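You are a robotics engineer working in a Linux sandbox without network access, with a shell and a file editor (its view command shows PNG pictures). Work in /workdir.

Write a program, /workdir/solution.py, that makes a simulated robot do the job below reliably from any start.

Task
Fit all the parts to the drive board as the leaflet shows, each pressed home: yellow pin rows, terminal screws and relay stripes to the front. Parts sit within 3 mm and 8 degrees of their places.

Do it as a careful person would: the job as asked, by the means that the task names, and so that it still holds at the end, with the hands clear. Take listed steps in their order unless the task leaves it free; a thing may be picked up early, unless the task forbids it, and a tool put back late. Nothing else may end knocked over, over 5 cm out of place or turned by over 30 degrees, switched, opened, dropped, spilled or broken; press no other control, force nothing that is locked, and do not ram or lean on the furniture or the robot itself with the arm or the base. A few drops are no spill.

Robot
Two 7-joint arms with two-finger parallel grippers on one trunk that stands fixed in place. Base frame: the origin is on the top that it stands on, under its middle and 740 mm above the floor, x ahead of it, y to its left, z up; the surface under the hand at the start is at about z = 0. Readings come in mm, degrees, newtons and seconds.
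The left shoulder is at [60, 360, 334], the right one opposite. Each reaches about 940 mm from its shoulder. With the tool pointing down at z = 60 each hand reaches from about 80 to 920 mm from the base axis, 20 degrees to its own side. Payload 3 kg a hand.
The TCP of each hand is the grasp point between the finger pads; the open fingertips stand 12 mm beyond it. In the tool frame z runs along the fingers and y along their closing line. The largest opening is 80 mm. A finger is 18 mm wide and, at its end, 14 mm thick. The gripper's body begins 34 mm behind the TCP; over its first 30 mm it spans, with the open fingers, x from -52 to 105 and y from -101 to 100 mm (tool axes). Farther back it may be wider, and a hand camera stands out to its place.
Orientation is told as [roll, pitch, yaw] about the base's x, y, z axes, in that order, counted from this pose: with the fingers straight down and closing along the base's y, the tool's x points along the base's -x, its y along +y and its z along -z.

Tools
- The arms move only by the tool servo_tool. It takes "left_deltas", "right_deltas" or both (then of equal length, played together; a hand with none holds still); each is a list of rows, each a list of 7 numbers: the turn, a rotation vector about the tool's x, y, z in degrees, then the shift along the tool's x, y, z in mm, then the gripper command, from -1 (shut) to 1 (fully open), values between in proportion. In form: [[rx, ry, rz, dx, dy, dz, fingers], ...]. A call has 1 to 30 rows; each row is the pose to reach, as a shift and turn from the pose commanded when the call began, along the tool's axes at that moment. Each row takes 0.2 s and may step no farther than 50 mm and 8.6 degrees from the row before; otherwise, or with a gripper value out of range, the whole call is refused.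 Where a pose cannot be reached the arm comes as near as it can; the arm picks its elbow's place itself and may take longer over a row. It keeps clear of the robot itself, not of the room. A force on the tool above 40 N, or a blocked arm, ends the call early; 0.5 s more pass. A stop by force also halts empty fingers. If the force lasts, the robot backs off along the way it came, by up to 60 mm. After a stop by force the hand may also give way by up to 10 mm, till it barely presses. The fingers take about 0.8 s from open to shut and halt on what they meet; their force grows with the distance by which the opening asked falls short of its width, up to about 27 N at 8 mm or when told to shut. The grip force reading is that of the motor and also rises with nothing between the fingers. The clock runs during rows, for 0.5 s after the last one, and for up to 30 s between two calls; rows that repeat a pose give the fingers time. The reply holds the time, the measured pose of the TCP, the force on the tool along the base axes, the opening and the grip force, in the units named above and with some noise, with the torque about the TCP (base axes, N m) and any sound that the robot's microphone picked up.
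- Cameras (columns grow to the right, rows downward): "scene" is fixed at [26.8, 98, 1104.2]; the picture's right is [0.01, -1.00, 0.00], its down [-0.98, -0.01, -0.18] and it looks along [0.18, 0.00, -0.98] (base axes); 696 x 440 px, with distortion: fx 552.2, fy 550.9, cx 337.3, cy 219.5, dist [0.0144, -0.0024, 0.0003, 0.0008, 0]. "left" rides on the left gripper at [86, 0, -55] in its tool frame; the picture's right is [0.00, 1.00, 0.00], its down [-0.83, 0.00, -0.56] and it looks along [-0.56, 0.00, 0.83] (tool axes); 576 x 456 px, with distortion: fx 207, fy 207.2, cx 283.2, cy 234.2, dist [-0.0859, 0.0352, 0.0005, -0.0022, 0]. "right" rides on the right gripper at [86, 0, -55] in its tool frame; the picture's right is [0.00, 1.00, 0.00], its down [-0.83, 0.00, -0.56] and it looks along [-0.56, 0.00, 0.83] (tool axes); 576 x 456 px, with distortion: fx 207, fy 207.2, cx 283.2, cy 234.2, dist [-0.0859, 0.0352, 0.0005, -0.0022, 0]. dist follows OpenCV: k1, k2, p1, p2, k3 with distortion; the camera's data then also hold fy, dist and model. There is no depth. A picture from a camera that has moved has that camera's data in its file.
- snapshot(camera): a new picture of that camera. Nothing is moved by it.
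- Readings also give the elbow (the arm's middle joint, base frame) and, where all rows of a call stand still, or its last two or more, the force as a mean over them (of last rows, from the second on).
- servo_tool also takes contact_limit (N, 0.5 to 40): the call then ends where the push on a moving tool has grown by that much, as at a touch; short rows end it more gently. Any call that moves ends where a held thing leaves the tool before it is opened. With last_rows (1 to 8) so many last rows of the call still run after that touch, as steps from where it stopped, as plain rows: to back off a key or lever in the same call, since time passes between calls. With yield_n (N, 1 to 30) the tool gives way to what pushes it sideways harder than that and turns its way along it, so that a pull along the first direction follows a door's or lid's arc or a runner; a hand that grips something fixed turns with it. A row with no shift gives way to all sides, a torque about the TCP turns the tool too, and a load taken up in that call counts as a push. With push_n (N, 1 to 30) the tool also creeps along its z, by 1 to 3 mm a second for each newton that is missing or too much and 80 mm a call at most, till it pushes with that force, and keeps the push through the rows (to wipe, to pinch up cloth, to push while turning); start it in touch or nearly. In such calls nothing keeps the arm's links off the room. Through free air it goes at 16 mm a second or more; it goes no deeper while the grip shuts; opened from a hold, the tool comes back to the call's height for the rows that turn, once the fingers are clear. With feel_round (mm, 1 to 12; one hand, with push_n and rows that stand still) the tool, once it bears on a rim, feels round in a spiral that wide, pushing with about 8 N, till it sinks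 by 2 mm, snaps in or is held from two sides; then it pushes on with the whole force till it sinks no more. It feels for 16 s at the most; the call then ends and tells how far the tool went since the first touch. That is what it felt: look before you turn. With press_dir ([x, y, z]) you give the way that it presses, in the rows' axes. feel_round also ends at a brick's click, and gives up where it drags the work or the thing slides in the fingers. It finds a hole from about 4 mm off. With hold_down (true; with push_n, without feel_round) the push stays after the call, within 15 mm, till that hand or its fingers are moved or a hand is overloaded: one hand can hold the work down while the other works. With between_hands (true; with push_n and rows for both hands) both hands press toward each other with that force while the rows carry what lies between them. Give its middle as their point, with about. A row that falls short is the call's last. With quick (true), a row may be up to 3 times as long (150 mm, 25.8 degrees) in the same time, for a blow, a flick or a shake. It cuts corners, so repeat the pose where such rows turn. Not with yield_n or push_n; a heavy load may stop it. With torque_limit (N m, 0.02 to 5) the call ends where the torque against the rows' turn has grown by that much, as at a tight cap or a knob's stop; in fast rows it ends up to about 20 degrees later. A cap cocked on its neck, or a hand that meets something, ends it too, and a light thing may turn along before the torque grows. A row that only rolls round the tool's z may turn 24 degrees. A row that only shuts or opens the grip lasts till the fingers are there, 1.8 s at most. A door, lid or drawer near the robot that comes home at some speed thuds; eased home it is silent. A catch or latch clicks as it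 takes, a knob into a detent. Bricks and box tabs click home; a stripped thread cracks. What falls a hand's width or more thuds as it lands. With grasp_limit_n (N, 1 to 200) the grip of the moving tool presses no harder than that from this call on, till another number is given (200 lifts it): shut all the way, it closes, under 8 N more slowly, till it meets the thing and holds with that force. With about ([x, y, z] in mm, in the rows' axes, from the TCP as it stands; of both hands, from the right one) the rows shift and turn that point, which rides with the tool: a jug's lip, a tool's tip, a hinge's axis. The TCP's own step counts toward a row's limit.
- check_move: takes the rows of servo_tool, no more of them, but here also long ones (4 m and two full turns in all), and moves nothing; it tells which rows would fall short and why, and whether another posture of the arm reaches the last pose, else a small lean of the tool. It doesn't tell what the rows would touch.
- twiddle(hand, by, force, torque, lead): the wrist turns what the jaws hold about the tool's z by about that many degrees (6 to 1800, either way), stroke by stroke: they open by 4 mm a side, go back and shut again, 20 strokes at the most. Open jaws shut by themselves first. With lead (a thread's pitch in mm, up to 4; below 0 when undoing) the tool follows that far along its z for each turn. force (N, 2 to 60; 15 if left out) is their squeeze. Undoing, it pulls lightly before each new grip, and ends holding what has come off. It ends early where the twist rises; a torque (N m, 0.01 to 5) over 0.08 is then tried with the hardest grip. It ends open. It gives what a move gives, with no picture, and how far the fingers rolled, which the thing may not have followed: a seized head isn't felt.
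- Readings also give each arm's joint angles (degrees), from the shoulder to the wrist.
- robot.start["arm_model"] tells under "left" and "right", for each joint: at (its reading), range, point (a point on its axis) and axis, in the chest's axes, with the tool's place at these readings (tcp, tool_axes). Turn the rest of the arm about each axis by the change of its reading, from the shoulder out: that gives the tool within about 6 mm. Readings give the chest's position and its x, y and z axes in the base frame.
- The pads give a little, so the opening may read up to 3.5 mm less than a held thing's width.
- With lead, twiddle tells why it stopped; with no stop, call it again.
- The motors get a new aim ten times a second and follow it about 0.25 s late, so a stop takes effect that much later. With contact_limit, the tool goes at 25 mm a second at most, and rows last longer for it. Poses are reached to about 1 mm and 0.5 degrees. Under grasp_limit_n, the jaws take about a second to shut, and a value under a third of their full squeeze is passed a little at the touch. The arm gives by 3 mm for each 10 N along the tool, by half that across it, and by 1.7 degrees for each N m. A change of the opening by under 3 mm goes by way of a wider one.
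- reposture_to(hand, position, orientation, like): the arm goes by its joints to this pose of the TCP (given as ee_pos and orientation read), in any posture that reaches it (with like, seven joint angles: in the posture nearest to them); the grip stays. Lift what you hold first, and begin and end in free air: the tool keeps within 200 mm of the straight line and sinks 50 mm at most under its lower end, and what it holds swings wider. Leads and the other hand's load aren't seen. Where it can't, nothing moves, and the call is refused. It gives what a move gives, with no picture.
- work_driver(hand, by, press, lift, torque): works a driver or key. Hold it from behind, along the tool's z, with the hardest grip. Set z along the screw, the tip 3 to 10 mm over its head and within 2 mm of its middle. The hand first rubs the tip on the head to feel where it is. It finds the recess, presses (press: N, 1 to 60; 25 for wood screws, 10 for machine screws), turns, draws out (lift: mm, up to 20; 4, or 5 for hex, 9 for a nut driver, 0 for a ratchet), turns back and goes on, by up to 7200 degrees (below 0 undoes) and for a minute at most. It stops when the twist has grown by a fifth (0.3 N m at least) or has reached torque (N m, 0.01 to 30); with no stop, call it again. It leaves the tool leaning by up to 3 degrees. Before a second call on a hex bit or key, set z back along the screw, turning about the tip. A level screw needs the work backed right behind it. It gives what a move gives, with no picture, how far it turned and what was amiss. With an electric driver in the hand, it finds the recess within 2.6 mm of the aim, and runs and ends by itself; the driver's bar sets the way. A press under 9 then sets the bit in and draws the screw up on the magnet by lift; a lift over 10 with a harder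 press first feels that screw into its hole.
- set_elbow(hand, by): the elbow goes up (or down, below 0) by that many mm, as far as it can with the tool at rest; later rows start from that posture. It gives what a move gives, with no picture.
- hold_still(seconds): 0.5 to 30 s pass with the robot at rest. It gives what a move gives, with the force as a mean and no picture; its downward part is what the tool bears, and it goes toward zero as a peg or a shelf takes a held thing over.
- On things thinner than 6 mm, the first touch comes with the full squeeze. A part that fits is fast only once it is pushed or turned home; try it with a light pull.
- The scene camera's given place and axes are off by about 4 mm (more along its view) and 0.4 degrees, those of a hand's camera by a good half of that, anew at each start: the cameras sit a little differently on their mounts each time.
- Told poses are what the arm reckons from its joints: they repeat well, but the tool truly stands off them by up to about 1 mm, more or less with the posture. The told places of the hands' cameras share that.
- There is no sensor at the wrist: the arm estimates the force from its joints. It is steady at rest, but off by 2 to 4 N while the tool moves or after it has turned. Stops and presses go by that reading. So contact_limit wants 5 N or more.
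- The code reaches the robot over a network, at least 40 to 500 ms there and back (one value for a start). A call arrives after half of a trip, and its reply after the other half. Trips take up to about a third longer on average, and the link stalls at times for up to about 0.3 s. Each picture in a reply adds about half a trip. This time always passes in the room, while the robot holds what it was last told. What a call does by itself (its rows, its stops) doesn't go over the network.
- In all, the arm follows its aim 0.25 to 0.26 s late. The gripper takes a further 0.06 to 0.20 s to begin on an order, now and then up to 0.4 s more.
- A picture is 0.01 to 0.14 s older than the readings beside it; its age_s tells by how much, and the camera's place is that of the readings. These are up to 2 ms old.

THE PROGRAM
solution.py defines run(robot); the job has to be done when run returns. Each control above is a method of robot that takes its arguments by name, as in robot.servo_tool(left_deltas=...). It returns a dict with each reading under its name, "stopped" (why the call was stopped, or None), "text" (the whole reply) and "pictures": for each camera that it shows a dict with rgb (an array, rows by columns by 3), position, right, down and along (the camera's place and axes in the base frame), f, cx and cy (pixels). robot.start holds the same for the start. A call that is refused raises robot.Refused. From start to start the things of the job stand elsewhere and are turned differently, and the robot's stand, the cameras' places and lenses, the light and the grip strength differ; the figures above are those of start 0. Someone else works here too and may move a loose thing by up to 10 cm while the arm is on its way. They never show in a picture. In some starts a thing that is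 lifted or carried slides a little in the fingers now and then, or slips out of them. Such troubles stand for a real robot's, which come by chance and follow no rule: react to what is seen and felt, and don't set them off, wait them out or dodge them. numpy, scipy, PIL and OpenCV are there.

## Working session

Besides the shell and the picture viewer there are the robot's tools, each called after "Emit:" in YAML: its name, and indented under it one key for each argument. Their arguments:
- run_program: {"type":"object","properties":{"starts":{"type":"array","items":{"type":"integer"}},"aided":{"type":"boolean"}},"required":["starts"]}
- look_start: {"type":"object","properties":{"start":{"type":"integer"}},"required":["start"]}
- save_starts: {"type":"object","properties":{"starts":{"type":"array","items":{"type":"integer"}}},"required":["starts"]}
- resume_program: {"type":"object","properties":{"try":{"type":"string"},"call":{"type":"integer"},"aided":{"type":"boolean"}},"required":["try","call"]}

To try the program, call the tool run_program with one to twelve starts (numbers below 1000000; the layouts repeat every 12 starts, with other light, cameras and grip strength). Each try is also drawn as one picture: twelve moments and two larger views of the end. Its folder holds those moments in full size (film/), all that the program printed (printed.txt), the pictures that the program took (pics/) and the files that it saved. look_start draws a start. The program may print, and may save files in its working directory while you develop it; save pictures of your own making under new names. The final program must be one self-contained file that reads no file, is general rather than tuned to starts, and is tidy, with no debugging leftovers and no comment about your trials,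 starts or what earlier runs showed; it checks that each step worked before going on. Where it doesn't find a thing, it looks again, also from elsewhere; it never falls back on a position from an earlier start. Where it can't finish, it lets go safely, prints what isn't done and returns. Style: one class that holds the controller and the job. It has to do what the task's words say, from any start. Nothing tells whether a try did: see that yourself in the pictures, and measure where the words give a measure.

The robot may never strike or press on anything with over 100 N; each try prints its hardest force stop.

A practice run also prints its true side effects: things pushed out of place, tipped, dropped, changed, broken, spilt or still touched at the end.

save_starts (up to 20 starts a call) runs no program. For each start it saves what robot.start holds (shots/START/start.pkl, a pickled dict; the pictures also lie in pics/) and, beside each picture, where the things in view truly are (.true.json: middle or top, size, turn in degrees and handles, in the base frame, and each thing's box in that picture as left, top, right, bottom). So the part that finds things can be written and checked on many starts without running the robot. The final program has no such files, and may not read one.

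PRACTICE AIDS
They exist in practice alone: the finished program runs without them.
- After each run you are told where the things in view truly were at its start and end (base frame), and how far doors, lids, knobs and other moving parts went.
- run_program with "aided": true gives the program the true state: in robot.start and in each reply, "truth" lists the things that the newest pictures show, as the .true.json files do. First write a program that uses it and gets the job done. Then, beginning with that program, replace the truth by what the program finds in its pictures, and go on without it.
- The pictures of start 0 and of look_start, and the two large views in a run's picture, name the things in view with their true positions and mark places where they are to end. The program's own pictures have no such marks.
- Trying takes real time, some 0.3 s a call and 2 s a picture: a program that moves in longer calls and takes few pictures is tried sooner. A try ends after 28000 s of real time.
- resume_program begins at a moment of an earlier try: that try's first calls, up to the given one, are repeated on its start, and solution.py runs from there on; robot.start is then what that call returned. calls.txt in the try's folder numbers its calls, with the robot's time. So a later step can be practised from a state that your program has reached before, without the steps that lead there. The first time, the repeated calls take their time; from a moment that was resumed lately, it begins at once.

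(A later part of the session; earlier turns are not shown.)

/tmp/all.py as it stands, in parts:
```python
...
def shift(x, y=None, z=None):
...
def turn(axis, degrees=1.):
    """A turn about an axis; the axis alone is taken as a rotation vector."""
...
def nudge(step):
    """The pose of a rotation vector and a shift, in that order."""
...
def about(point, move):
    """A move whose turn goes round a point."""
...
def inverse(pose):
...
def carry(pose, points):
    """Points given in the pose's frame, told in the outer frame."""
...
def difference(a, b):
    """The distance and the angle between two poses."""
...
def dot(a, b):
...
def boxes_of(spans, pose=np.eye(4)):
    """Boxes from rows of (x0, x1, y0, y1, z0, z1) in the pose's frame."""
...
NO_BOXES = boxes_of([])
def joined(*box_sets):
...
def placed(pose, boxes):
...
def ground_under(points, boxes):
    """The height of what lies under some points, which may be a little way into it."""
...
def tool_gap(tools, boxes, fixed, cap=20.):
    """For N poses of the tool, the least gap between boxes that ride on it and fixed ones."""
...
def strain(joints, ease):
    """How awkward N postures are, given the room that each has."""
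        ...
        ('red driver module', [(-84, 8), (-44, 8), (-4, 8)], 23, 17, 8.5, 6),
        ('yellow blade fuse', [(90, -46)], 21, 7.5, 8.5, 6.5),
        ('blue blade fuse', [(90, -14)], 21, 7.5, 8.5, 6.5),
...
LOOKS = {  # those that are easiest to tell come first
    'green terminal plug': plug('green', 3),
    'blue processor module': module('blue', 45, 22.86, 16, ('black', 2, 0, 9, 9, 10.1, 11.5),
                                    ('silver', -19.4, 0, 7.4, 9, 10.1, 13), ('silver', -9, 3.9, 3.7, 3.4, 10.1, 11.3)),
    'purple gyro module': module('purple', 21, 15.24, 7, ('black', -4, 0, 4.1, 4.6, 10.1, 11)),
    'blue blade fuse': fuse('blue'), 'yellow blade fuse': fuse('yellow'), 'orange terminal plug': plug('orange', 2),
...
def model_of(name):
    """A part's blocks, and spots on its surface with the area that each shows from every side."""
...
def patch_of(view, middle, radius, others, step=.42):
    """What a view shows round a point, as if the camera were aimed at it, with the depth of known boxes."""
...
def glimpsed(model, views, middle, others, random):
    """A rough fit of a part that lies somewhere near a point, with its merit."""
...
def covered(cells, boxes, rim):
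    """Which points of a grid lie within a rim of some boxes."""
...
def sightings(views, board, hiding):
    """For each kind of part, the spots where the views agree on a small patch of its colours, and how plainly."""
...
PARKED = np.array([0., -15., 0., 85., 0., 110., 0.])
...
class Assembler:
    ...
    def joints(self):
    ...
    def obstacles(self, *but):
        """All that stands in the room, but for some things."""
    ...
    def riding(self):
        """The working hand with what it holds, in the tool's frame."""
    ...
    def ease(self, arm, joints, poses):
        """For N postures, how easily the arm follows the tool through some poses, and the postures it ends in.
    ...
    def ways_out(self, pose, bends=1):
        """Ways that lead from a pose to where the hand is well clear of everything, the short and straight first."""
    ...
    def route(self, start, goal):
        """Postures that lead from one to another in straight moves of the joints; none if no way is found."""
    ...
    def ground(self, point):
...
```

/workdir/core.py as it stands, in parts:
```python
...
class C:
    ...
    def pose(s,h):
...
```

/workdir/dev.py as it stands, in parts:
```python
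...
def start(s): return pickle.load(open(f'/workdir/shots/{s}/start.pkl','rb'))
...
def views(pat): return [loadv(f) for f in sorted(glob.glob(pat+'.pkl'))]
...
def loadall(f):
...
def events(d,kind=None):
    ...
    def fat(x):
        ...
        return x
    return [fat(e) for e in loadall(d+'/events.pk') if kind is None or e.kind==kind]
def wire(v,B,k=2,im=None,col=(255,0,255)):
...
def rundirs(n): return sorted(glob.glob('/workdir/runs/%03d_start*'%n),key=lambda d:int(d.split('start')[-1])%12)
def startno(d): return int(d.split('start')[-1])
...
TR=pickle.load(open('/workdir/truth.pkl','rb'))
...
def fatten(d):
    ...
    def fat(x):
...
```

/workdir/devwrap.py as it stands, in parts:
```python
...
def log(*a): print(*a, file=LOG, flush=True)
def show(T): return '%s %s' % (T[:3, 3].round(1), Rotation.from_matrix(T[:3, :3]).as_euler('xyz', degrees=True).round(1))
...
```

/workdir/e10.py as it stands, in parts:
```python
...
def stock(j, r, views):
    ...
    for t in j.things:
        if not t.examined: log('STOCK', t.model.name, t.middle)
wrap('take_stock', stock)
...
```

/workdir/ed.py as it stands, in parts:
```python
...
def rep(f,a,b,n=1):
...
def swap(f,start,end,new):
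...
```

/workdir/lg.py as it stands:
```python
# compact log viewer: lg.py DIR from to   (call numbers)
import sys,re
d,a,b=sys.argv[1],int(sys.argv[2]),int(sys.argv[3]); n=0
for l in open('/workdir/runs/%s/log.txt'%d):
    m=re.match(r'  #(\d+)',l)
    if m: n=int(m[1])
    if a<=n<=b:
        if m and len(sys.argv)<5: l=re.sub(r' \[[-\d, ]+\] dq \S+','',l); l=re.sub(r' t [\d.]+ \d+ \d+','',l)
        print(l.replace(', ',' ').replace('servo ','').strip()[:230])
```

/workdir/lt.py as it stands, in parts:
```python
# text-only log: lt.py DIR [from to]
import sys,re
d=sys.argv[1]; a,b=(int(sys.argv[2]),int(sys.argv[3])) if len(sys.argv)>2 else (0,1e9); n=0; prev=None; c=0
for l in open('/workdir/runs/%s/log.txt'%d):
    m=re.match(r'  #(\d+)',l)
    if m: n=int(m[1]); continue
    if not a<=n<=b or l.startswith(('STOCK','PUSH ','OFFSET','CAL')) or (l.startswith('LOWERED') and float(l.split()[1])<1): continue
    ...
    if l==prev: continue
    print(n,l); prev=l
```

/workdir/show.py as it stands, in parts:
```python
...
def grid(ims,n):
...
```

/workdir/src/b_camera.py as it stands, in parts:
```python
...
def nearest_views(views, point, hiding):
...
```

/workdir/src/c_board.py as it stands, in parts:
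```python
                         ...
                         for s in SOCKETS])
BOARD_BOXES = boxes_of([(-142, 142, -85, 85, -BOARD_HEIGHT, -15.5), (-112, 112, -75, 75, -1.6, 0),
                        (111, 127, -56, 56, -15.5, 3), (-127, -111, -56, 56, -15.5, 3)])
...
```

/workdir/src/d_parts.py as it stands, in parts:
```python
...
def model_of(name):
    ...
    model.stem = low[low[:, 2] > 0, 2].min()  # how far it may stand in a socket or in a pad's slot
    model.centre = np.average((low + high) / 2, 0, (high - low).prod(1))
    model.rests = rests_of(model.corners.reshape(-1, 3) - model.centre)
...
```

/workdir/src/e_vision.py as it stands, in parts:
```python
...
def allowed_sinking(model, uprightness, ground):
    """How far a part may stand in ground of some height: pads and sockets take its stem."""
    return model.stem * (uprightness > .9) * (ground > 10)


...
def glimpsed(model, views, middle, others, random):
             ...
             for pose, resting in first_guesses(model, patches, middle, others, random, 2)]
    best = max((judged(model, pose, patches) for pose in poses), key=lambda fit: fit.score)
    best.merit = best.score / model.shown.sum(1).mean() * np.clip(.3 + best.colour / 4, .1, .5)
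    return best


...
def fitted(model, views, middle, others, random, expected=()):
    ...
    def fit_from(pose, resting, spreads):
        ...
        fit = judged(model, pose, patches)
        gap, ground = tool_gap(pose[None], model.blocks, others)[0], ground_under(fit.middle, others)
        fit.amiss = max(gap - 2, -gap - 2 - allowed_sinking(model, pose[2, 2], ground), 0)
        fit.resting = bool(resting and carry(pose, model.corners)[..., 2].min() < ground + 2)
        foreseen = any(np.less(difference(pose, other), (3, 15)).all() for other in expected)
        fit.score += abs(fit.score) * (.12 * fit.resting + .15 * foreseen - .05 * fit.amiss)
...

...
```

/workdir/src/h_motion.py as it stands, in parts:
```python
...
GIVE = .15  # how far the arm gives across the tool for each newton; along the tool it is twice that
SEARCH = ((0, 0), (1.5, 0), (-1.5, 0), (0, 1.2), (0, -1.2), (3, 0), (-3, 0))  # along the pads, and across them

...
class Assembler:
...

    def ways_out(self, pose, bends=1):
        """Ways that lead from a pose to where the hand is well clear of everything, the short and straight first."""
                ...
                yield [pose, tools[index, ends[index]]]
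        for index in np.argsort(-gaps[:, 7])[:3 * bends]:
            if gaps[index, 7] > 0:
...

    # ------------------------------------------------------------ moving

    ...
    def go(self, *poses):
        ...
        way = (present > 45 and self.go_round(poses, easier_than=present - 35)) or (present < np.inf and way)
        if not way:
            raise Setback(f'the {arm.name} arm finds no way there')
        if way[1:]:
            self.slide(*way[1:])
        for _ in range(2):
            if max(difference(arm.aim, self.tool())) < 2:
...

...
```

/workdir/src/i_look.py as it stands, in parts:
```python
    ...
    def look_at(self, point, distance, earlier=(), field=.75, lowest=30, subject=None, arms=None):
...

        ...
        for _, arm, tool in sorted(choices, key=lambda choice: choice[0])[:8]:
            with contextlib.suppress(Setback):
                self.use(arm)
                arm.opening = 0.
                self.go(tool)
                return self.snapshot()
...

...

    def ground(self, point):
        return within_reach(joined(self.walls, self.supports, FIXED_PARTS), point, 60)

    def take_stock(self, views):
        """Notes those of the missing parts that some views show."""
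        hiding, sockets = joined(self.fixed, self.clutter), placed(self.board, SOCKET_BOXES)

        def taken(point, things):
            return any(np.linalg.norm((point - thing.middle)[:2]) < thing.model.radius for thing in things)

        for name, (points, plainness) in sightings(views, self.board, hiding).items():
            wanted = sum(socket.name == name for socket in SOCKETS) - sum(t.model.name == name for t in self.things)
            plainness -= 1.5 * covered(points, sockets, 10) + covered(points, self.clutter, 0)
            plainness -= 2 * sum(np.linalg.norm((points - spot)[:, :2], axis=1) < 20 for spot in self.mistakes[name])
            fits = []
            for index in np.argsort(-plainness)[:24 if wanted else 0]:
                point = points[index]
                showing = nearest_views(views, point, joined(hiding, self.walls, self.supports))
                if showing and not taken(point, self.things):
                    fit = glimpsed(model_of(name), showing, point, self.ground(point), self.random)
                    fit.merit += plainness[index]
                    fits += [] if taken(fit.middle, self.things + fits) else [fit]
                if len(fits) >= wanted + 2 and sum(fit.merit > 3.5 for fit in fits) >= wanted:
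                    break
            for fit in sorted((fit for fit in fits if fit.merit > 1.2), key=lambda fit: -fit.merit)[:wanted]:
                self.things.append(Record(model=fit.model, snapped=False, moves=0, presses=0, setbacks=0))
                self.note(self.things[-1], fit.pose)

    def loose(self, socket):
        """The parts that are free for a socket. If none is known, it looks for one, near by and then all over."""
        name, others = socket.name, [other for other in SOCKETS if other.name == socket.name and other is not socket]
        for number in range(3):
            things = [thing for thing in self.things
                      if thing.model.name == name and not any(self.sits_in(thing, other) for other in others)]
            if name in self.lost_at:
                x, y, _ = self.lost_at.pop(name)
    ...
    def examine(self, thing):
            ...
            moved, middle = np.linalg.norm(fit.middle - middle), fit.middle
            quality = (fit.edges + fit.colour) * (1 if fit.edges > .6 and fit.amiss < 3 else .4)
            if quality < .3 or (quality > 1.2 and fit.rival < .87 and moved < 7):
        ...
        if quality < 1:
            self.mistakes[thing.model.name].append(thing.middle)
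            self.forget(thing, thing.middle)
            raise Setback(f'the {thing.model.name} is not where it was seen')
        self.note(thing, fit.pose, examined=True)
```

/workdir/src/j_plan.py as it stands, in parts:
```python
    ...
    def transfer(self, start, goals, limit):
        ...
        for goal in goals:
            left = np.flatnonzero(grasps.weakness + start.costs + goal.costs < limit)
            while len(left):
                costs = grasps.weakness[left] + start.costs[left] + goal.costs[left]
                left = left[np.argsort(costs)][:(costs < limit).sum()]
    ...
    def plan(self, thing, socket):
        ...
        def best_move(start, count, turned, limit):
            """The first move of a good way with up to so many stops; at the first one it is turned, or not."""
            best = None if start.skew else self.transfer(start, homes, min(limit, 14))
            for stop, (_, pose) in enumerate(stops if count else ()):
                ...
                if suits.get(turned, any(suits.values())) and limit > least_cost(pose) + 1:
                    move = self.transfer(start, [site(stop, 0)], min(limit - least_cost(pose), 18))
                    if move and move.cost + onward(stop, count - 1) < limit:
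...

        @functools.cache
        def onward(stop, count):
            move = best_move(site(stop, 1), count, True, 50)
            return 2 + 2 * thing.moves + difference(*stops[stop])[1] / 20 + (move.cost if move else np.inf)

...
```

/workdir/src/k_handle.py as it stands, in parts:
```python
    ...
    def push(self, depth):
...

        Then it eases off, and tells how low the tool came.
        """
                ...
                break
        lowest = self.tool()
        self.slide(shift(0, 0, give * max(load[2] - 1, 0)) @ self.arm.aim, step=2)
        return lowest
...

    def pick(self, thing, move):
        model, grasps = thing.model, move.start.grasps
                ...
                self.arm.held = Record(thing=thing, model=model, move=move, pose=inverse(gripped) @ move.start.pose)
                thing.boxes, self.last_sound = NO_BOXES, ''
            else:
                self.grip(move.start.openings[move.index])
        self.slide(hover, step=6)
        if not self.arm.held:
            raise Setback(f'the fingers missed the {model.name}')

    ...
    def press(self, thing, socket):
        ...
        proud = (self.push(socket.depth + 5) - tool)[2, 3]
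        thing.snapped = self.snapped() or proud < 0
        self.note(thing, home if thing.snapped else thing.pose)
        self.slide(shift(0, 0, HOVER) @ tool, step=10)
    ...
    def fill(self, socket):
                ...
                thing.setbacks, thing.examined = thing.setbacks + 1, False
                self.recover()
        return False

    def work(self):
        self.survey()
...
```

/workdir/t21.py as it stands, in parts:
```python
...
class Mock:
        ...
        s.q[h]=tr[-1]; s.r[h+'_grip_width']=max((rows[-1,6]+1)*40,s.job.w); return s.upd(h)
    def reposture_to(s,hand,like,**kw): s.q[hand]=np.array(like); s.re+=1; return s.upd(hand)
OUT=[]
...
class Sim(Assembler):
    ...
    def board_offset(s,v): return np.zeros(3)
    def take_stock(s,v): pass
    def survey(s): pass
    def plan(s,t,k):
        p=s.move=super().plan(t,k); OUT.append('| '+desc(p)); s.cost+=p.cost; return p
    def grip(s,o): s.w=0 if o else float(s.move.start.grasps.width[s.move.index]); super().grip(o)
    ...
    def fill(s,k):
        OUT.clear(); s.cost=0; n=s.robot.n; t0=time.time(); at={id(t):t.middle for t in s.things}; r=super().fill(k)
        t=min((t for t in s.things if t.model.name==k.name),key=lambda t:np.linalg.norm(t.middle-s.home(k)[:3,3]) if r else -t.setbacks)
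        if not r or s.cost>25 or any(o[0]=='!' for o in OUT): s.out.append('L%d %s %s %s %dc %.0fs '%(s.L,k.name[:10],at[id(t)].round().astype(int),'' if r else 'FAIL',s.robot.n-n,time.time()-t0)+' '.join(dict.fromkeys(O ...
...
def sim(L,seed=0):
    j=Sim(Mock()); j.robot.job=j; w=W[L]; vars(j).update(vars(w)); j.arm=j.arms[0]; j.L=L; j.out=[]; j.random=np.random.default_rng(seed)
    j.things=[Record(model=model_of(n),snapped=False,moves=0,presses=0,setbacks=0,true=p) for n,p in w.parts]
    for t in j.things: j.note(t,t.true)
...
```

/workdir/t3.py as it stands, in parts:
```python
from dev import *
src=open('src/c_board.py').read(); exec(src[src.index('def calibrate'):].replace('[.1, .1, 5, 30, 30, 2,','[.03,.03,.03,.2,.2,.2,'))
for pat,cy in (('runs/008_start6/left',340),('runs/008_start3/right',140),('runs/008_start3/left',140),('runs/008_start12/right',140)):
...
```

View /workdir/v/a.png

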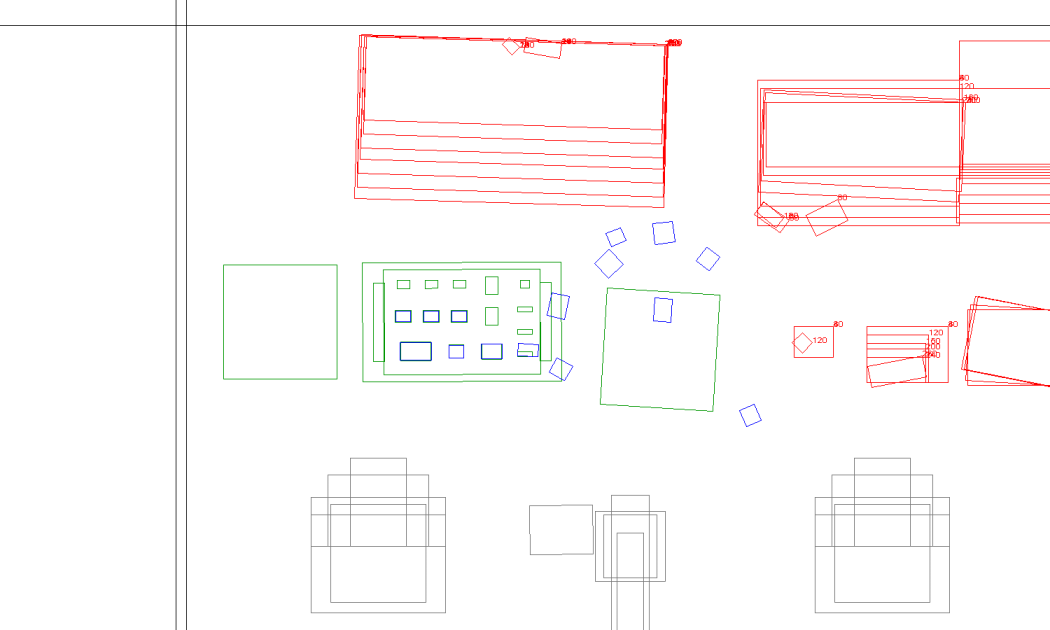

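```bash
cd /workdir && cat t14.py; grep -n "def nearest_views" -A14 src/b_camera.py; cat > a.py <<'EOF'
from dev import *
from t17 import state
d='/workdir/runs/018_start101'; fat=fatten(d)
e=fat(next(e for e in loadall(d+'/events.pk') if e.kind=='stock')); j=state(d,e.n); hid=joined(j.fixed,j.clutter)
P,pl=sightings(e.views,e.board,hid)['yellow blade fuse']
for k in np.argsort(-pl)[:12]:
    sh=nearest_views(e.views,P[k],joined(hid,j.walls,j.supports)); f=glimpsed(model_of('yellow blade fuse'),sh,P[k],j.ground(P[k]),j.random) if sh else None
    print(P[k].round(),pl[k].round(1),len(sh),f and (f.middle.round(),round(f.merit,1),round(f.edges,1),round(f.colour,1)))
c=np.array([154,83,2.]); print([v.pose[:3,3].round().tolist() for v in e.views])
save('a',grid([cv2.resize(patch_of(v,c,40,NO_BOXES).rgb,(160,160)) for v in sorted(e.views,key=lambda v:np.linalg.norm(v.pose[:3,3]-c))[:6]],6))
EOF
python3 a.py
```

```text
# offline take_stock test
from t12 import *
def job(d):
    L=startno(d)%12; j=world(L); j.things=[]; e=events(d,'survey')[0]; t0=time.time(); j.take_stock(e.near); o=[]
    for t in j.things:
        u=min((u for u in TR[L] if u['name']==t.model.name),key=lambda u:np.linalg.norm(t.middle-u['centre'])); dd=np.linalg.norm(t.middle-u['centre'])
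        if dd>5: o.append((t.model.name,t.middle.round(),u['centre']))
    print(L,len(j.things),'%.0fs'%(time.time()-t0),o,flush=True)
Pool(2).map(job,rundirs(15),1)
72:def nearest_views(views, point, hiding):
73-    """The nearest few of the views that show a point."""
74-    eyes = np.array([view.pose[:3, 3] for view in views])
75-    distances, spots = np.linalg.norm(eyes - point, axis=1), plane(shift(point), 12, 12, 12)
76-    open_ = ray_reach(eyes, unit(point - eyes), hiding) > distances - 12
77-    return [views[k] for k in np.argsort(distances) if open_[k] and in_sight(views[k], project(views[k], spots)).all()][:4]
78-
79-
80-def plane(pose, half_width, half_height, step):
81-    """A grid of points about the pose's origin in its x-y plane, with y upward."""
82-    across, up = (np.arange(-int(half / step), int(half / step) + 1) * step for half in (half_width, half_height))
83-    return pose[:3, 3] + across[:, None] * pose[:3, 0] - up[:, None, None] * pose[:3, 1]
[157.  85.   3.] 2.9 4 (array([154.,  82.,   2.]), 3.9, 4.1, 1.4)
[275. 145.  17.] 2.7 3 (array([280., 145.,  19.]), 1.6, 2.7, 1.3)
[322. 325.  31.] 2.2 4 (array([324., 323.,  25.]), 1.0, 2.5, 0.9)
[322. 242.  24.] 2.0 4 (array([321., 243.,  22.]), 1.0, 2.7, 0.8)
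[412. 595.  10.] 1.9 3 (array([414., 596.,  13.]), 0.5, 1.1, 0.3)
[265. 305.  24.] 1.8 4 (array([267., 316.,  29.]), 0.6, 2.1, 0.3)
[375. 150.  17.] 1.7 0 None
[272. 247.  31.] 1.6 3 (array([270., 246.,  27.]), 0.8, 2.8, 0.3)
[192. 270.  10.] 1.5 4 (array([200., 274.,   7.]), 1.2, 1.3, 0.5)
[270. 192.  31.] 1.5 4 (array([269., 196.,  27.]), 1.3, 3.5, 0.8)
[442. 415.   3.] 1.4 3 (array([445., 413.,  12.]), 0.9, 1.8, 0.4)
[340. 450.  17.] 1.2 4 (array([337., 451.,  24.]), 0.1, 2.4, -1.0)
[[287.0, 189.0, 226.0], [286.0, 16.0, 227.0], [125.0, 23.0, 225.0], [110.0, 172.0, 227.0], [274.0, 341.0, 225.0], [425.0, 177.0, 225.0], [434.0, 22.0, 225.0], [437.0, -146.0, 226.0], [281.0, -154.0, 225.0], [120.0, -157.0, 230.0], [425.0, 349.0, 229.0], [439.0, 504.0, 230.0], [272.0, 503.0, 229.0]]
```

View /workdir/v/a.png

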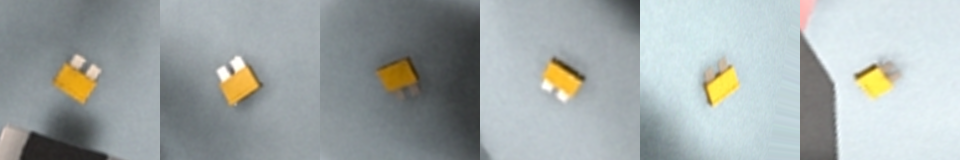

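```bash
cd /workdir && python3 lt.py 018_start101 100 300 | grep -v "AGAIN\|LOWERED\|OFFSET\|PUSH" | cut -c1-150 | awk '!s[$2 $3 $4 $5 $6 $7 $8]++' | head -60
```

```text
109 SETBACK no camera can get a view
134 FILL white radio module 42 -42
151 FIT white radio module e1.1 c1.7 r0.64 a0 rest [198.1 276.8 6.2] [-30.9 0. ] TRUE [198 277 6] -31 0
151 PLAN right y c3.2 w1.9 width 20.3 G [-0.7 0. 19.6] [-10 0.1 s55]>[-10 0.7 s13] SOCKET
177 FIT white radio module e1.4 c1.7 r0.63 a0 rest [277.9 197.3 31.3] [-90. 0.] TRUE [278 198 31] -90 1
177 FILLED white radio module
177 FILL purple gyro module -8 -42
187 FIT purple gyro module e0.9 c-0.5 r0.65 a0 [156.3 84.4 5.1] [-47.1 175.3] TRUE [132 468 5] 77 0
194 FIT purple gyro module e1 c-0.3 r0.45 a0 rest [155.6 83.1 5.5] [-49.1 179.5] TRUE [132 468 5] 77 0
194 SETBACK the purple gyro module is not where it was seen
265 FIT purple gyro module e1.7 c1.2 r0.76 a0 rest [131.4 468.4 5.4] [76.3 0. ] TRUE [132 468 5] 77 0
265 PLAN left x c18.9 w4 width 21 G [-0. -5.1 20. ] [55 4.6 s76]>[55 3.5 s55] skew30 @[152 40 0] t0
```

```bash
cd /workdir && grep -n "STOCK \(yellow\|purple\)" runs/018_start101/log.txt | head; cat > a.py <<'EOF'
from dev import *
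from t17 import state
d='/workdir/runs/018_start101'; fat=fatten(d)
e=fat(next(e for e in loadall(d+'/events.pk') if e.kind=='stock')); j=state(d,e.n); hid=joined(j.fixed,j.clutter)
n='purple gyro module'; P,pl=sightings(e.views,e.board,hid)[n]
for k in np.argsort(-pl)[:6]:
    sh=nearest_views(e.views,P[k],joined(hid,j.walls,j.supports)); f=glimpsed(model_of(n),sh,P[k],j.ground(P[k]),j.random) if sh else None
    print(P[k].round(),pl[k].round(1),len(sh),f and (f.middle.round(),round(f.merit,1),round(f.edges,1),round(f.colour,1)))
c=np.array([132,468,5.])
save('a',grid([cv2.resize(patch_of(v,c,60,NO_BOXES).rgb,(160,160)) for v in sorted(e.views,key=lambda v:np.linalg.norm(v.pose[:3,3]-c))[:6]],6))
EOF
python3 a.py
```

```text
101:STOCK purple gyro module [159.5  88.3  -4.1]
103:STOCK yellow blade fuse [279.9 145.4  19.4]
183:STOCK yellow blade fuse [279.9 145.4  19.4]
222:STOCK yellow blade fuse [279.9 145.4  19.4]
230:STOCK purple gyro module [133.2 468.    4.4]
370:STOCK yellow blade fuse [279.9 145.4  19.4]
505:STOCK yellow blade fuse [279.9 145.4  19.4]
815:STOCK yellow blade fuse [279.6 155.2  12.3]
[367. 457.  31.] 1.0 4 (array([361., 454.,  25.]), 0.1, 1.8, -1.2)
[417. 595.   3.] 0.9 3 (array([417., 599.,  10.]), 0.2, 1.2, -0.3)
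[450. -48.   3.] 0.9 3 (array([446., -49.,   4.]), 0.2, 2.8, -0.9)
[375. 150.  31.] 0.9 2 (array([378., 154.,  20.]), -0.0, 0.2, -0.6)
[155.  85.   3.] 0.7 4 (array([158.,  85.,  -4.]), 1.1, 4.1, 0.5)
[ 185. -173.   17.] 0.7 4 (array([ 189., -173.,   10.]), 0.2, 2.7, -0.9)
```

View /workdir/v/a.png

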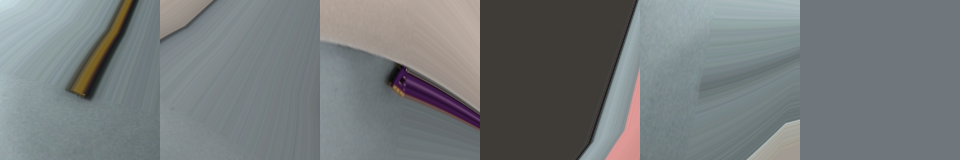

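```bash
cd /workdir && python3 lt.py 018_start99 440 545 | grep -v "LOWERED\|OFFSET" | cut -c1-170; python3 pu.py 018_start99 | grep yellow; python3 lg.py 018_start96 615 626 | cut -c1-150; cat > t20.py <<'EOF'
# why does swing fail: t20.py DIR n hand
from dev import *
from t17 import state
def trace(d,n,h):
    j=state('/workdir/runs/'+d,n); j.arm=j.arms[h]; arm=j.arm
    print(d,n,'q',j.joints(),'pos',arm.aim[:3,3].round(),'present',j.ease(arm,j.joints()[None],[arm.aim,arm.aim])[0], 'gap',tool_gap(arm.aim[None],j.riding(),j.obstacles(),60))
    for way in itertools.islice(j.ways_out(arm.aim),10):
        (e,),(last,)=j.ease(arm,j.joints()[None],[arm.aim,*way]); t0=time.time()
        r=j.route(last,PARKED)
        print('  exit',(way[-1]-arm.aim)[:3,3].round(),'ease %.0f'%e,last.round(),'route',[x.round().astype(int).tolist() for x in r],'%.1fs'%(time.time()-t0))
    return j
if __name__=='__main__': trace(sys.argv[1],int(sys.argv[2]),int(sys.argv[3]))
EOF
python3 t20.py 018_start96 621 0 | cut -c1-200
```

```text
452 AGAIN held d [0.4 0.1 0.6] r [-0. 1.3 0. ] e1.1 c0.8 [273.8 50.5 62. ] [89.9 1. ] TRUE [274 50 63] 90 1
462 PUSHED 6.7 snap
476 FIT yellow blade fuse e2.9 c1.1 r0.00 a0 rest [273.5 50.3 35. ] [90.2 0. ] TRUE [274 50 35] 90 1
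476 PRESS
485 PUSHED 3.7
486 SETBACK the yellow blade fuse does not go home
491 FIT yellow blade fuse e1.8 c1.1 r0.00 a0 rest [273.5 50.2 32.9] [89.4 0. ] TRUE [274 50 33] 90 0
491 PRESS
499 PUSHED 1.6
500 SETBACK the yellow blade fuse does not go home
509 FIT yellow blade fuse e2.7 c1.5 r0.00 a0 rest [273.5 50.1 33.6] [89.7 0. ] TRUE [274 50 33] 90 0
509 PLAN left y c1.2 w1 width 5.3 G [-1. 0. 21.2] [0 0 s29]>[-0 0.2 s26] SOCKET
511 AGAIN d [-1.2 -0.9 -0. ] r [-0. 0. 0.3] e2.5 c1.8 [274.4 51.3 33.6] [89.4 0. ] TRUE [274 50 33] 90 0
517 AGAIN held d [-0.1 -0. -0.1] r [0. 0.8 -0. ] e2.4 c0.9 [272.8 51.3 62.7] [-89.8 0.5] TRUE [273 51 63] -90 1
526 PUSHED 8 snap
533 FIT yellow blade fuse e2.1 c1.1 r0.00 a0 rest [273.8 50.5 33.2] [-90. 0.] TRUE [274 50 34] -90 1
533 FILLED yellow blade fuse
533 FILL blue blade fuse 90 -14
545 FIT blue blade fuse e1.4 c1.8 r0.00 a0 rest [451.8 -134.6 2. ] [-19.9 86.3] TRUE [452 -135 2] -20 87
#455 yellow blad 0 t46 50.6:1 49.2:2 47.9:6 46.8:8 46.4:9 45.7:12 43.9:9* 44.0:5
#479 yellow blad 0 t0 58.1:-1 55.8:3 55.6:9 54.6:13 54.6:16 54.4:23 54.7:1
#494 yellow blad 0 t0 56.1:1 54.7:6 54.6:11 54.5:16 54.5:19 54.6:5
   other   #515 s yellow blad {'heard': 'pop'}
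#520 yellow blad 0 t1 52.7:1 50.5:4 49.0:8 48.1:10 46.2:9 44.7:11* 44.7:2
#615 l 1 [472.0 -53.6 13.8] [0.0 -11.2 -3.2] F [0.3 0.9 0.2] w 18.2 25.0
#616 l 5 [472.2 -53.6 44.2] [0.0 -11.3 -3.2] F [0.1 -1.6 -0.6] w 18.2 25.2
#617 l 17 [374.5 438.3 59.7] [-0.1 -11.1 45.2] F [1.6 -0.9 1.1] w 18.2 25.1
AGAIN held d [-0.1  0.1 -0.2] r [0.  0.4 0. ] e1.9 c0.8 [376.8 440.8  47.6] [135.2  85.8] TRUE [377.0 441.0 48.0] -45.0 87
#619 l 11 [374.0 438.0 28.7] [-0.1 -11.1 45.1] F [0.4 0.8 0.4] w 18.2 25.1
LOWERED 0.3
#620 l 1 [373.9 438.0 28.7] [0.0 -11.1 45.1] F [0.5 0.9 0.3] w 29.3 0.0
#621 l 4 [374.2 438.1 58.3] [0.0 -11.1 45.1] F [-1.1 -1.2 -1.4] w 29.3 0.0
SETBACK the left arm finds no way there
SETBACK the left arm finds no way there
SETBACK the left arm finds no way there
SETBACK the left arm finds no way to its parking place
SETBACK the left arm finds no way to its parking place
SETBACK the left arm finds no way to its parking place
SETBACK the left arm finds no way to its parking place
SETBACK the left arm finds no way to its parking place
SETBACK no camera can get a view
SETBACK the left arm finds no way there
SETBACK the left arm finds no way there
#622 l 8 [436.7 416.2 65.3] [9.9 -20.1 1.2] F [0.1 1.1 -1.8] w 0.0 18.7
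#624 l 2 [409.7 400.9 90.7] [9.8 -20.2 1.4] F [-0.1 1.6 -3.4] w 0.0 18.5
#625 repos l 0 [413.4 252.3 115.7] [-9.4 -4.0 -2.5] F [-1.6 0.3 -1.3] w 0.0 18.5
#626 repos l 0 [336.3 137.5 197.0] [-19.1 15.0 -16.6] F [0.7 0.0 -0.9] w 0.0 19.2
018_start96 621 q [  0.8  11.4   3.  167.9  53.4 -11.1  -4.6] pos [374. 438.  58.] present [5.2] gap [23.18]
  exit [-19. -33.  32.] ease -99 [ 76.   8. -68. 174.  55.   0.   5.] route [[76, -2, 5, 119, 8, 74, -14], [0, -15, 0, 85, 0, 110, 0]] 0.3s
  exit [-58. -33.  22.] ease -99 [ -4.   2.  22. 174.  79. -11. -16.] route [[5, -6, 60, 111, 8, 74, 15], [0, -15, 0, 85, 0, 110, 0]] 0.2s
  exit [  0. -31.  63.] ease -99 [ 109.   28. -102.  172.   66.   20.   -1.] route [[49, -20, -3, 93, -8, 137, -15], [0, -15, 0, 85, 0, 110, 0]] 0.2s
  exit [-33. -58.  22.] ease -99 [ 78.   7. -64. 174.  67.  -4.   0.] route [[60, -13, -39, 170, 24, 9, 26], [0, -15, 0, 85, 0, 110, 0]] 0.3s
  exit [-18. -31.  72.] ease -99 [ 122.   34. -104.  173.   68.   25.   -3.] route [[43, -11, -31, 120, 18, 90, 4], [0, -15, 0, 85, 0, 110, 0]] 0.1s
  exit [  0. -61.  51.] ease -99 [117.  22. -96. 171.  60.  13.   7.] route [[74, -4, -51, 142, 33, 55, -5], [0, -15, 0, 85, 0, 110, 0]] 0.1s
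  exit [-53. -31.  51.] ease -99 [ 47.   7. -39. 165.  73.   1. -15.] route [[38, -20, 37, 160, 14, 45, -14], [0, -15, 0, 85, 0, 110, 0]] 0.5s
  exit [ 27. -46. 107.] ease -99 [-24. -21.  25. 171.   2.  19.  43.] route [[-15, -18, 23, 163, 2, 40, 15], [0, -15, 0, 85, 0, 110, 0]] 0.0s
  exit [-50. -29. 116.] ease -99 [ 46.  -2. -42. 174.  52.  -8.   3.] route [[32, 0, -12, 150, 23, 53, -10], [33, -9, 5, 130, 28, 45, -4], [0, -15, 0, 85, 0, 110, 0]] 0.1s
  exit [   0. -123.   41.] ease -99 [119.  21. -88. 170.  57.  12.  22.] route [[39, -15, -9, 99, 5, 95, 4], [0, -15, 0, 85, 0, 110, 0]] 0.1s
```

```bash
cd /workdir && cat > a.py <<'EOF'
from ed import *
f='src/c_board.py'
swap(f,"BOARD_BOXES = ","\n\n@functools.cache\ndef print_of",'''BOARD_BOXES = boxes_of([  # the base plate, the face, the room under it, the clamps, the coloured fields of the fuses
    (-142, 142, -85, 85, -BOARD_HEIGHT, -15.5), (-112, 112, -75, 75, -1.6, 0), (-112, 112, -60, 60, -15.5, -1),
    (111, 127, -56, 56, -15.5, 3), (-127, -111, -56, 56, -15.5, 3),
    *[(s.x - 15, s.x + 15, s.y - 8, s.y + 8, 0, .1) for s in SOCKETS if 'fuse' in s.name]])
''')
f='src/d_parts.py'
rep(f,"    model.centre = np.average(","    model.body = boxes_of(spans[low[:, 2] > 0])\n    model.centre = np.average(")
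f='src/e_vision.py'
rep(f,"(uprightness > .9) * (ground > 10)\n",'''(uprightness > .9) * (ground > 10) * (np.abs(ground - BOARD_HEIGHT) > 5)


def misplacement(model, pose, others):
    """How far a part would float or be sunk, beyond the doubt of a fit."""
    gap, body_gap = (tool_gap(pose[None], boxes, others)[0] for boxes in (model.blocks, model.body))
    may_sink = allowed_sinking(model, pose[2, 2], ground_under(carry(pose, model.middle), others))
    return max(gap - 2, -(body_gap if may_sink else gap) - 2, 0)
''')
rep(f,'''        gap, ground = tool_gap(pose[None], model.blocks, others)[0], ground_under(fit.middle, others)
        fit.amiss = max(gap - 2, -gap - 2 - allowed_sinking(model, pose[2, 2], ground), 0)
        fit.resting = bool(resting and carry(pose, model.corners)[..., 2].min() < ground + 2)
''','''        fit.amiss = misplacement(model, pose, others)
        fit.resting = bool(resting and carry(pose, model.corners)[..., 2].min() < ground_under(fit.middle, others) + 2)
''')
rep(f,'''    best = max((judged(model, pose, patches) for pose in poses), key=lambda fit: fit.score)
''','''    fits = [judged(model, pose, patches) for pose in poses]
    for fit in fits:
        fit.score /= 1 + (misplacement(model, fit.pose, others) / 6) ** 2
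    best = max(fits, key=lambda fit: fit.score)
''')
f='src/i_look.py'
swap(f,"    def take_stock(","    def loose(",'''    def take_stock(self, views):
        """Notes those of the missing parts that some views show. A doubtful find gives way to a better one."""
        hiding, sockets = joined(self.fixed, self.clutter), placed(self.board, SOCKET_BOXES)
        finds, self.things = self.things, []

        def taken(point, things):
            return any(np.linalg.norm((point - thing.middle)[:2]) < .8 * thing.model.radius for thing in things)

        def wanting(name, things):
            return sum(socket.name == name for socket in SOCKETS) - sum(thing.model.name == name for thing in things)

        for name, (points, plainness) in sightings(views, self.board, hiding).items():
            plainness -= 1.5 * covered(points, sockets, 10) + covered(points, self.clutter, 0)
            plainness -= 2 * sum(np.linalg.norm((points - spot)[:, :2], axis=1) < 20 for spot in self.mistakes[name])
            least = len(finds) + wanting(name, finds) * 2
            for index in np.argsort(-plainness)[:20]:
                point, sure = points[index], [find for find in finds if find.merit > SURE]
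                if wanting(name, sure) <= 0 and len(finds) >= least:
                    break
                showing = nearest_views(views, point, joined(hiding, self.walls, self.supports))
                if showing and not taken(point, sure):
                    fit = glimpsed(model_of(name), showing, point, self.ground(point), self.random)
                    find = Record(model=fit.model, merit=fit.merit + plainness[index],
                                  snapped=False, moves=0, presses=0, setbacks=0)
                    self.note(find, fit.pose)
                    finds += [] if taken(fit.middle, sure) else [find]
        for find in sorted(finds, key=lambda find: -find.merit):
            if find.examined or (find.merit > 1.2 and wanting(find.model.name, self.things) > 0
                                 and not taken(find.middle, self.things)):
                self.things.append(find)

''')
rep(f,'''        self.note(thing, fit.pose, examined=True)
''','''        thing.merit = np.inf
        self.note(thing, fit.pose, examined=True)
''')
rep(f,"fit.amiss < 3","fit.amiss < 2")
rep(f,'''            self.mistakes[thing.model.name].append(thing.middle)
            self.forget(thing, thing.middle)
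''','''            self.doubt(thing)
''')
rep(f,'''    def ground(self, point):''','''    def doubt(self, thing):
        self.mistakes[thing.model.name].append(thing.middle)
        self.forget(thing, thing.middle)

    def ground(self, point):''')
rep(f,'''            with contextlib.suppress(Setback):
                self.use(self.arms_for(point)[0])
                views.append(self.look_at(point, 100, field=.1, lowest=80))
''','''            for aim, distance, lowest in ((point, 100, 80), (point * (1, 1, 0) + 10 * Z, .9 * height, 40)):
                with contextlib.suppress(Setback):
                    self.use(self.arms_for(point)[0])
                    views.append(self.look_at(aim, distance, field=.1, lowest=lowest))
                    break
''')
f='src/h_motion.py'
rep(f,"SEARCH = ","SURE = 4.  # the merit of a find that is beyond doubt\nSEARCH = ")
rep(f,"def ways_out(self, pose, bends=1):","def ways_out(self, pose, bends=16):")
swap(f,"        for index in np.argsort(-gaps[:, 7])","    # ------------------------------------------------------------ moving",'''        for index in self.random.choice(np.argsort(-gaps[:, 5])[:12], bends):
            bend = tools[index, 5] @ nudge(self.random.normal(size=6) * (12, 12, 20, 0, 0, 0))
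            if tool_gap(bend[None], riding, obstacles)[0] > 10 and self.is_clear([pose, bend]):
                yield from ([pose, *way] for way in itertools.islice(self.ways_out(bend, 0), 3))

''')
swap(f,"    def go(","        if not way:",'''    def ways_to(self, goal, detours):
        """Clear ways of the tool to a pose: straight, over the top, and by some detours, the short ones first."""
        aim, ways = self.arm.aim, []
        for number, lift in enumerate([0, 25, 60, *self.random.uniform(0, 70, detours)]):
            a, b = (shift(0, 0, max(aim[2, 3], goal[2, 3]) + lift - end[2, 3]) @ end for end in (aim, goal))
            bend = about(a[:3, 3], turn(Z, self.random.uniform(-175, 175))) @ a
            bend[:2, 3] = (a + b)[:2, 3] / 2 + self.random.normal(size=2) * 50
            ways.append([aim, a, b, goal] if number < 3 else [aim, a, bend, b, goal])
        ways[3:] = sorted(ways[3:], key=lambda way: np.sum([difference(*step) for step in zip(way, way[1:])]))
        return filter(self.is_clear, [[aim, goal], *ways])

    def go(self, *poses):
        """Brings the tool to the first of some poses, in a posture from which it can follow the others.

        A part is carried low and slowly, and swung by the joints only where nothing else will do.
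        """
        arm, goal, way, present = self.arm, poses[0], None, np.inf
        for way in itertools.islice(self.ways_to(goal, 100 if arm.held else 0), 30 if arm.held else 1):
            ease, end = self.ease(arm, self.joints()[None], [*way, *poses[1:]])
            if ease[0] > 0:
                present = 0 if arm.held else strain(end, ease)[0]
                break
        way = (present > 45 and self.go_round(poses, easier_than=present - 35)) or (present < np.inf and way)
''')
rep(f,'''        if way[1:]:
            self.slide(*way[1:])
        for _ in range(2):''','''        if way[1:]:
            self.slide(*way[1:], step=16 if arm.held else 30)
        for _ in range(2):''')
f='src/j_plan.py'
rep(f,'''            left = np.flatnonzero(grasps.weakness + start.costs + goal.costs < limit)
''','''            base = grasps.weakness + np.float32(np.dot(difference(start.pose, goal.pose), (1 / 150, 1 / 400)))
            left = np.flatnonzero(base + start.costs + goal.costs < limit)
''')
rep(f,"costs = grasps.weakness[left] + start","costs = base[left] + start")
rep(f,"min(limit, 14))","min(limit, 16))")
rep(f,"least_cost(pose), 18))","least_cost(pose), 20))")
f='src/k_handle.py'
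rep(f,'''        lowest = self.tool()
        self.slide(shift(0, 0, give''','''        if self.snapped():
            self.slide(shift(0, 0, -give * max(19 - load[2], 4)) @ self.arm.aim, step=.3, rest=2, contact_limit=20)
            load = self.force() - idle
        lowest = self.tool()
        self.slide(shift(0, 0, give''')
rep(f,"        Then it eases off, and tells how low the tool came.","        A part that has snapped is pressed right down. Then the tool eases off; tells how low it came.")
rep(f,"self.snapped() or proud < 0\n","self.snapped() or proud < (1.2 if thing.snapped else .5)\n")
rep(f,'''                thing.boxes, self.last_sound = NO_BOXES, ''
''','''                thing.boxes, self.last_sound = NO_BOXES, ''
                aside = self.way_off_board(thing)
                if aside.any():
                    hover = shift(aside) @ hover
                    self.slide(shift(aside) @ self.arm.aim, step=1)
''')
rep(f,'''    def pick(self''','''    def way_off_board(self, thing):
        """The shift that draws a part clear of the board's edge, if it hangs on it or lies under it."""
        corners = carry(inverse(self.board) @ thing.pose, thing.model.corners).reshape(-1, 3)
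        middle = carry(inverse(self.board), thing.middle)[:2]
        axis = (np.abs(middle) - BOARD_HALF).argmax()
        overlap = (BOARD_HALF - np.abs(corners[corners[:, 2] < -3, :2])).min(1).max(initial=-np.inf)
        return self.board[:3, axis] * np.sign(middle[axis]) * (overlap + 4 if overlap > -1 else 0)

    def pick(self''')
rep(f,'''                self.recover()
        return False''','''                self.recover()
                if thing.setbacks % 3 == 0 and not self.sits_in(thing, socket):
                    self.doubt(thing)
        return False''')
rep('t21.py',"def reposture_to(s,hand,like,**kw): s.q[hand]=np.array(like);","def reposture_to(s,hand,like,**kw): s.q[hand]=np.array(like); s.job.arm.held and OUT.append('!swung');")
rep('t21.py',"    def survey(s): pass\n","    def survey(s): pass\n    def doubt(s,t): raise StopIteration\n")
rep('t21.py',"; r=super().fill(k)\n","\n        if id(k) in s.failed: return False\n        try: r=super().fill(k)\n        except StopIteration: r=False; s.failed+=(id(k),)\n")
rep('t21.py',"    w=0\n","    w=0; failed=()\n")
rep('t21.py',"snapped=False,","snapped=False,merit=9,")
rep('e10.py',"log('STOCK', t.model.name, t.middle)","log('STOCK', t.model.name, t.middle, '%.1f' % t.merit)")
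rep('e10.py',"        if not t.examined: log(","        if not t.examined and not getattr(t, 'told', 0): t.told = 1; log(")
rep('t14.py',"o,flush=True)","o,np.sort([t.merit for t in j.things])[:4].round(1),flush=True)")
EOF
python3 a.py; sh mk.sh e10.py; time python3 t14.py
```

```text
0 15 33s [] [2.3 2.7 3.3 3.7]
1 15 35s [('black relay', array([373., -25.,   6.]), [390.0, 7.0, 24.0])] [2.6 2.9 3.3 3.6]
3 15 21s [] [2.7 3.4 3.4 3.5]
2 14 28s [] [2.3 3.8 4.  4.1]
5 15 30s [('black relay', array([641., 643.,  -2.]), [342.0, 102.0, 24.0])] [2.7 2.9 3.  3.8]
4 15 40s [] [2.9 3.1 3.8 4. ]
6 14 38s [] [2.8 3.5 3.6 3.8]
7 15 40s [('blue blade fuse', array([202., 154.,   9.]), [198.0, 148.0, 8.0]), ('red driver module', array([366., 527.,  19.]), [366.0, 526.0, 11.0])] [2.6 2.7 3.  3.3]
8 15 35s [] [2.8 2.9 3.1 3.3]
9 15 39s [('blue blade fuse', array([450., 433.,  11.]), [108.0, 19.0, 2.0]), ('purple gyro module', array([263., 600.,  12.]), [260.0, 606.0, 5.0])] [1.9 2.4 2.6 3.1]
10 14 44s [('green terminal plug', array([269., 108.,  22.]), [270.0, 106.0, 16.0]), ('purple gyro module', array([427., 436.,  12.]), [429.0, 437.0, 5.0])] [3.2 3.5 3.5 3.5]
11 14 35s [('purple gyro module', array([146., 479.,  17.]), [139.0, 478.0, 5.0]), ('green terminal plug', array([435., 213.,  16.]), [434.0, 214.0, 10.0])] [2.7 2.7 3.6 3.8]
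real	3m35.833s
user	7m2.614s
sys	0m1.315s
```

```bash
cd /workdir && cat > t14.py <<'EOF'
# offline take_stock test: t14.py RUN [starts]
from t12 import *
import dev
from t17 import state
def job(d):
    L=startno(d)%12; fat=fatten(d); e=fat(next(e for e in loadall(d+'/events.pk') if e.kind in('survey','stock')))
    j=world(L) if e.kind=='survey' else state(d,e.n); j.things=[]; V=e.near if e.kind=='survey' else e.views; t0=time.time(); j.take_stock(V); o=[]; dt=time.time()-t0
    hid=joined(j.fixed,j.clutter); S=sightings(V,j.board,hid)
    for t in j.things:
        u=min((u for u in TR[L] if u['name']==t.model.name),key=lambda u:np.linalg.norm(t.middle-u['centre'])); dd=np.linalg.norm(t.middle-u['centre'])
        if dd>8: o.append('   off %s %s %.1f %s'%(t.model.name,t.middle.round(),t.merit,u['centre']))
    for u in TR[L]:
        if u['name'] in LOOKS and not any(t.model.name==u['name'] and np.linalg.norm(t.middle-u['centre'])<20 for t in j.things):
            P,pl=S[u['name']]; k=np.linalg.norm((P-u['centre'])[:,:2],axis=1).argmin(); sh=nearest_views(V,P[k],joined(hid,j.walls,j.supports)); f=sh and glimpsed(model_of(u['name']),sh,P[k],j.ground(P[k]),j.random)
            o.append('   miss %s %s sight %s pl %.1f rank %d views %d %s'%(u['name'],u['centre'],P[k].round(),pl[k],(pl>pl[k]).sum(),len(sh),f and (f.middle.round(),round(f.merit,1),round(f.edges,1),round(f.colour,1))))
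    print('\n'.join(['L%d %d %.0fs %s'%(L,len(j.things),dt,np.sort([t.merit for t in j.things])[:4].round(1))]+o),flush=True)
Pool(2).map(job,[d for d in rundirs(int(sys.argv[1])) if len(sys.argv)<3 or str(startno(d)%12) in sys.argv[2:]],1)
EOF
time python3 t14.py 15 1 2 5 6 9 10 11
```

```text
L2 14 29s [2.3 3.8 4.  4.1]
   miss red driver module [336.0, 522.0, 11.0] sight [332. 525.   3.] pl 1.4 rank 4 views 3 (array([336., 523.,   7.]), 0.6, 1.5, 0.2)
L1 15 36s [2.6 2.9 3.3 3.6]
   off black relay [373. -25.   6.] 4.4 [390.0, 7.0, 24.0]
   miss black relay [390.0, 7.0, 24.0] sight [395.  18.   3.] pl 1.0 rank 21 views 4 (array([392.,  21.,   5.]), 0.0, 0.1, 0.4)
L5 15 33s [2.7 2.9 3.  3.8]
   off black relay [641. 643.  -2.] 2.7 [342.0, 102.0, 24.0]
   miss black relay [342.0, 102.0, 24.0] sight [335. 100.   3.] pl 0.8 rank 24 views 4 (array([342., 101.,  23.]), 1.0, 1.9, 0.5)
L6 14 35s [2.8 3.5 3.6 3.8]
   miss red driver module [241.0, 737.0, 4.0] sight [235. 735.   3.] pl 1.6 rank 3 views 2 (array([241., 737.,   3.]), 1.1, 1.2, 0.7)
L9 15 39s [1.9 2.4 2.6 3.1]
   off blue blade fuse [450. 433.  11.] 4.2 [108.0, 19.0, 2.0]
   off purple gyro module [263. 600.  12.] 3.1 [260.0, 606.0, 5.0]
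   miss blue blade fuse [108.0, 19.0, 2.0] sight [107.  23.   3.] pl 2.9 rank 2 views 4 (array([107.,  20.,   1.]), 2.8, 3.2, 0.8)
L10 14 49s [3.2 3.5 3.5 3.5]
   miss red driver module [361.0, 602.0, 7.0] sight [360. 598.   3.] pl 1.7 rank 2 views 3 (array([360., 601.,   5.]), 1.5, 2.1, 0.5)
L11 14 38s [2.7 2.7 3.6 3.8]
   off purple gyro module [146. 479.  17.] 5.6 [139.0, 478.0, 5.0]
   miss red driver module [328.0, 611.0, 11.0] sight [332. 610.  10.] pl 1.7 rank 0 views 3 (array([328., 612.,  10.]), 1.5, 2.5, 0.4)
real	2m41.693s
user	4m53.328s
sys	0m1.526s
```

```bash
cd /workdir && cat > a.py <<'EOF'
from t12 import *
def job(d):
    L=startno(d)%12; e=events(d,'survey')[0]; j=world(L); V=e.near; hid=joined(j.fixed,j.clutter); n='black relay'; P,pl=sightings(V,j.board,hid)[n]
    pl-=1.5*covered(P,placed(j.board,SOCKET_BOXES),10)+covered(P,j.clutter,0); k=np.argsort(-pl)[:20]; P,pl=P[k],pl[k]
    rim=carry(j.board,np.array([(x,y,2) for x in (133,) for y in range(-77,78,22)])); P=np.r_[P,rim]; pl=np.r_[pl,0*rim[:,0]]; o=[]
    for p,q in zip(P,pl):
        sh=nearest_views(V,p,joined(hid,j.walls,j.supports))
        if not sh: continue
        f=glimpsed(model_of(n),sh,p,j.ground(p),j.random); u=min(TR[L],key=lambda u:np.linalg.norm(f.middle-u['centre'])); dd=np.linalg.norm(f.middle-u['centre'])
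        if f.merit>.7 or (dd<15 and u['name']==n): o.append('%s[p%.1f m%.1f e%.1f c%.1f]'%(('*%.0f'%dd if u['name']==n else u['name'][:5]) if dd<15 else '%d,%d'%tuple(f.middle[:2]),q,f.merit,f.edges,f.colour))
    print(L,*o,flush=True)
Pool(2).map(job,rundirs(15),1)
EOF
time python3 a.py
```

```text
1 373,-25[p2.4 m1.9 e2.3 c1.2] *2[p1.7 m2.0 e4.4 c0.8] *14[p0.0 m0.0 e0.2 c-0.0]
0 *1[p1.8 m2.0 e3.3 c1.2] *1[p1.7 m2.0 e4.4 c0.8]
3 *3[p2.7 m1.6 e2.3 c0.9] *1[p2.3 m1.8 e3.8 c0.7] *2[p0.0 m0.8 e1.3 c0.7] *3[p0.0 m1.3 e2.3 c0.9]
2 *2[p2.2 m2.0 e3.9 c0.9] *3[p2.2 m1.9 e3.5 c0.8] *11[p0.0 m1.0 e2.7 c0.5]
4 *2[p2.5 m2.3 e3.9 c0.9] *1[p2.0 m1.1 e3.2 c0.2]
5 *1[p2.5 m2.2 e4.1 c0.9] *1[p0.0 m1.1 e2.1 c0.6] *1[p0.0 m1.3 e1.9 c0.8]
7 *1[p2.0 m0.7 e3.6 c-0.2] *1[p1.6 m1.4 e3.4 c0.5]
6 *2[p2.3 m1.2 e4.5 c-0.0] *1[p1.5 m1.3 e4.1 c0.2]
8 *2[p2.9 m2.1 e3.9 c1.1] *1[p1.5 m1.4 e2.4 c0.7] *12[p0.0 m0.4 e0.9 c0.5] *1[p0.0 m1.1 e2.4 c0.7] *4[p0.0 m0.8 e1.2 c1.0]
9 *2[p2.1 m1.9 e3.1 c1.3] *1[p2.0 m1.8 e3.1 c0.8]
11 *1[p2.3 m1.6 e3.3 c0.7] *1[p1.9 m1.9 e4.4 c0.6] 154,520[p1.7 m1.0 e1.2 c1.5] *1[p0.0 m0.1 e0.8 c0.0] *1[p0.0 m1.5 e3.3 c0.7] *1[p0.0 m1.7 e3.3 c0.7]
10 *1[p2.4 m2.3 e3.9 c1.1] *2[p1.7 m1.7 e3.7 c0.7]
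real	2m47.281s
user	5m27.138s
sys	0m1.450s
```

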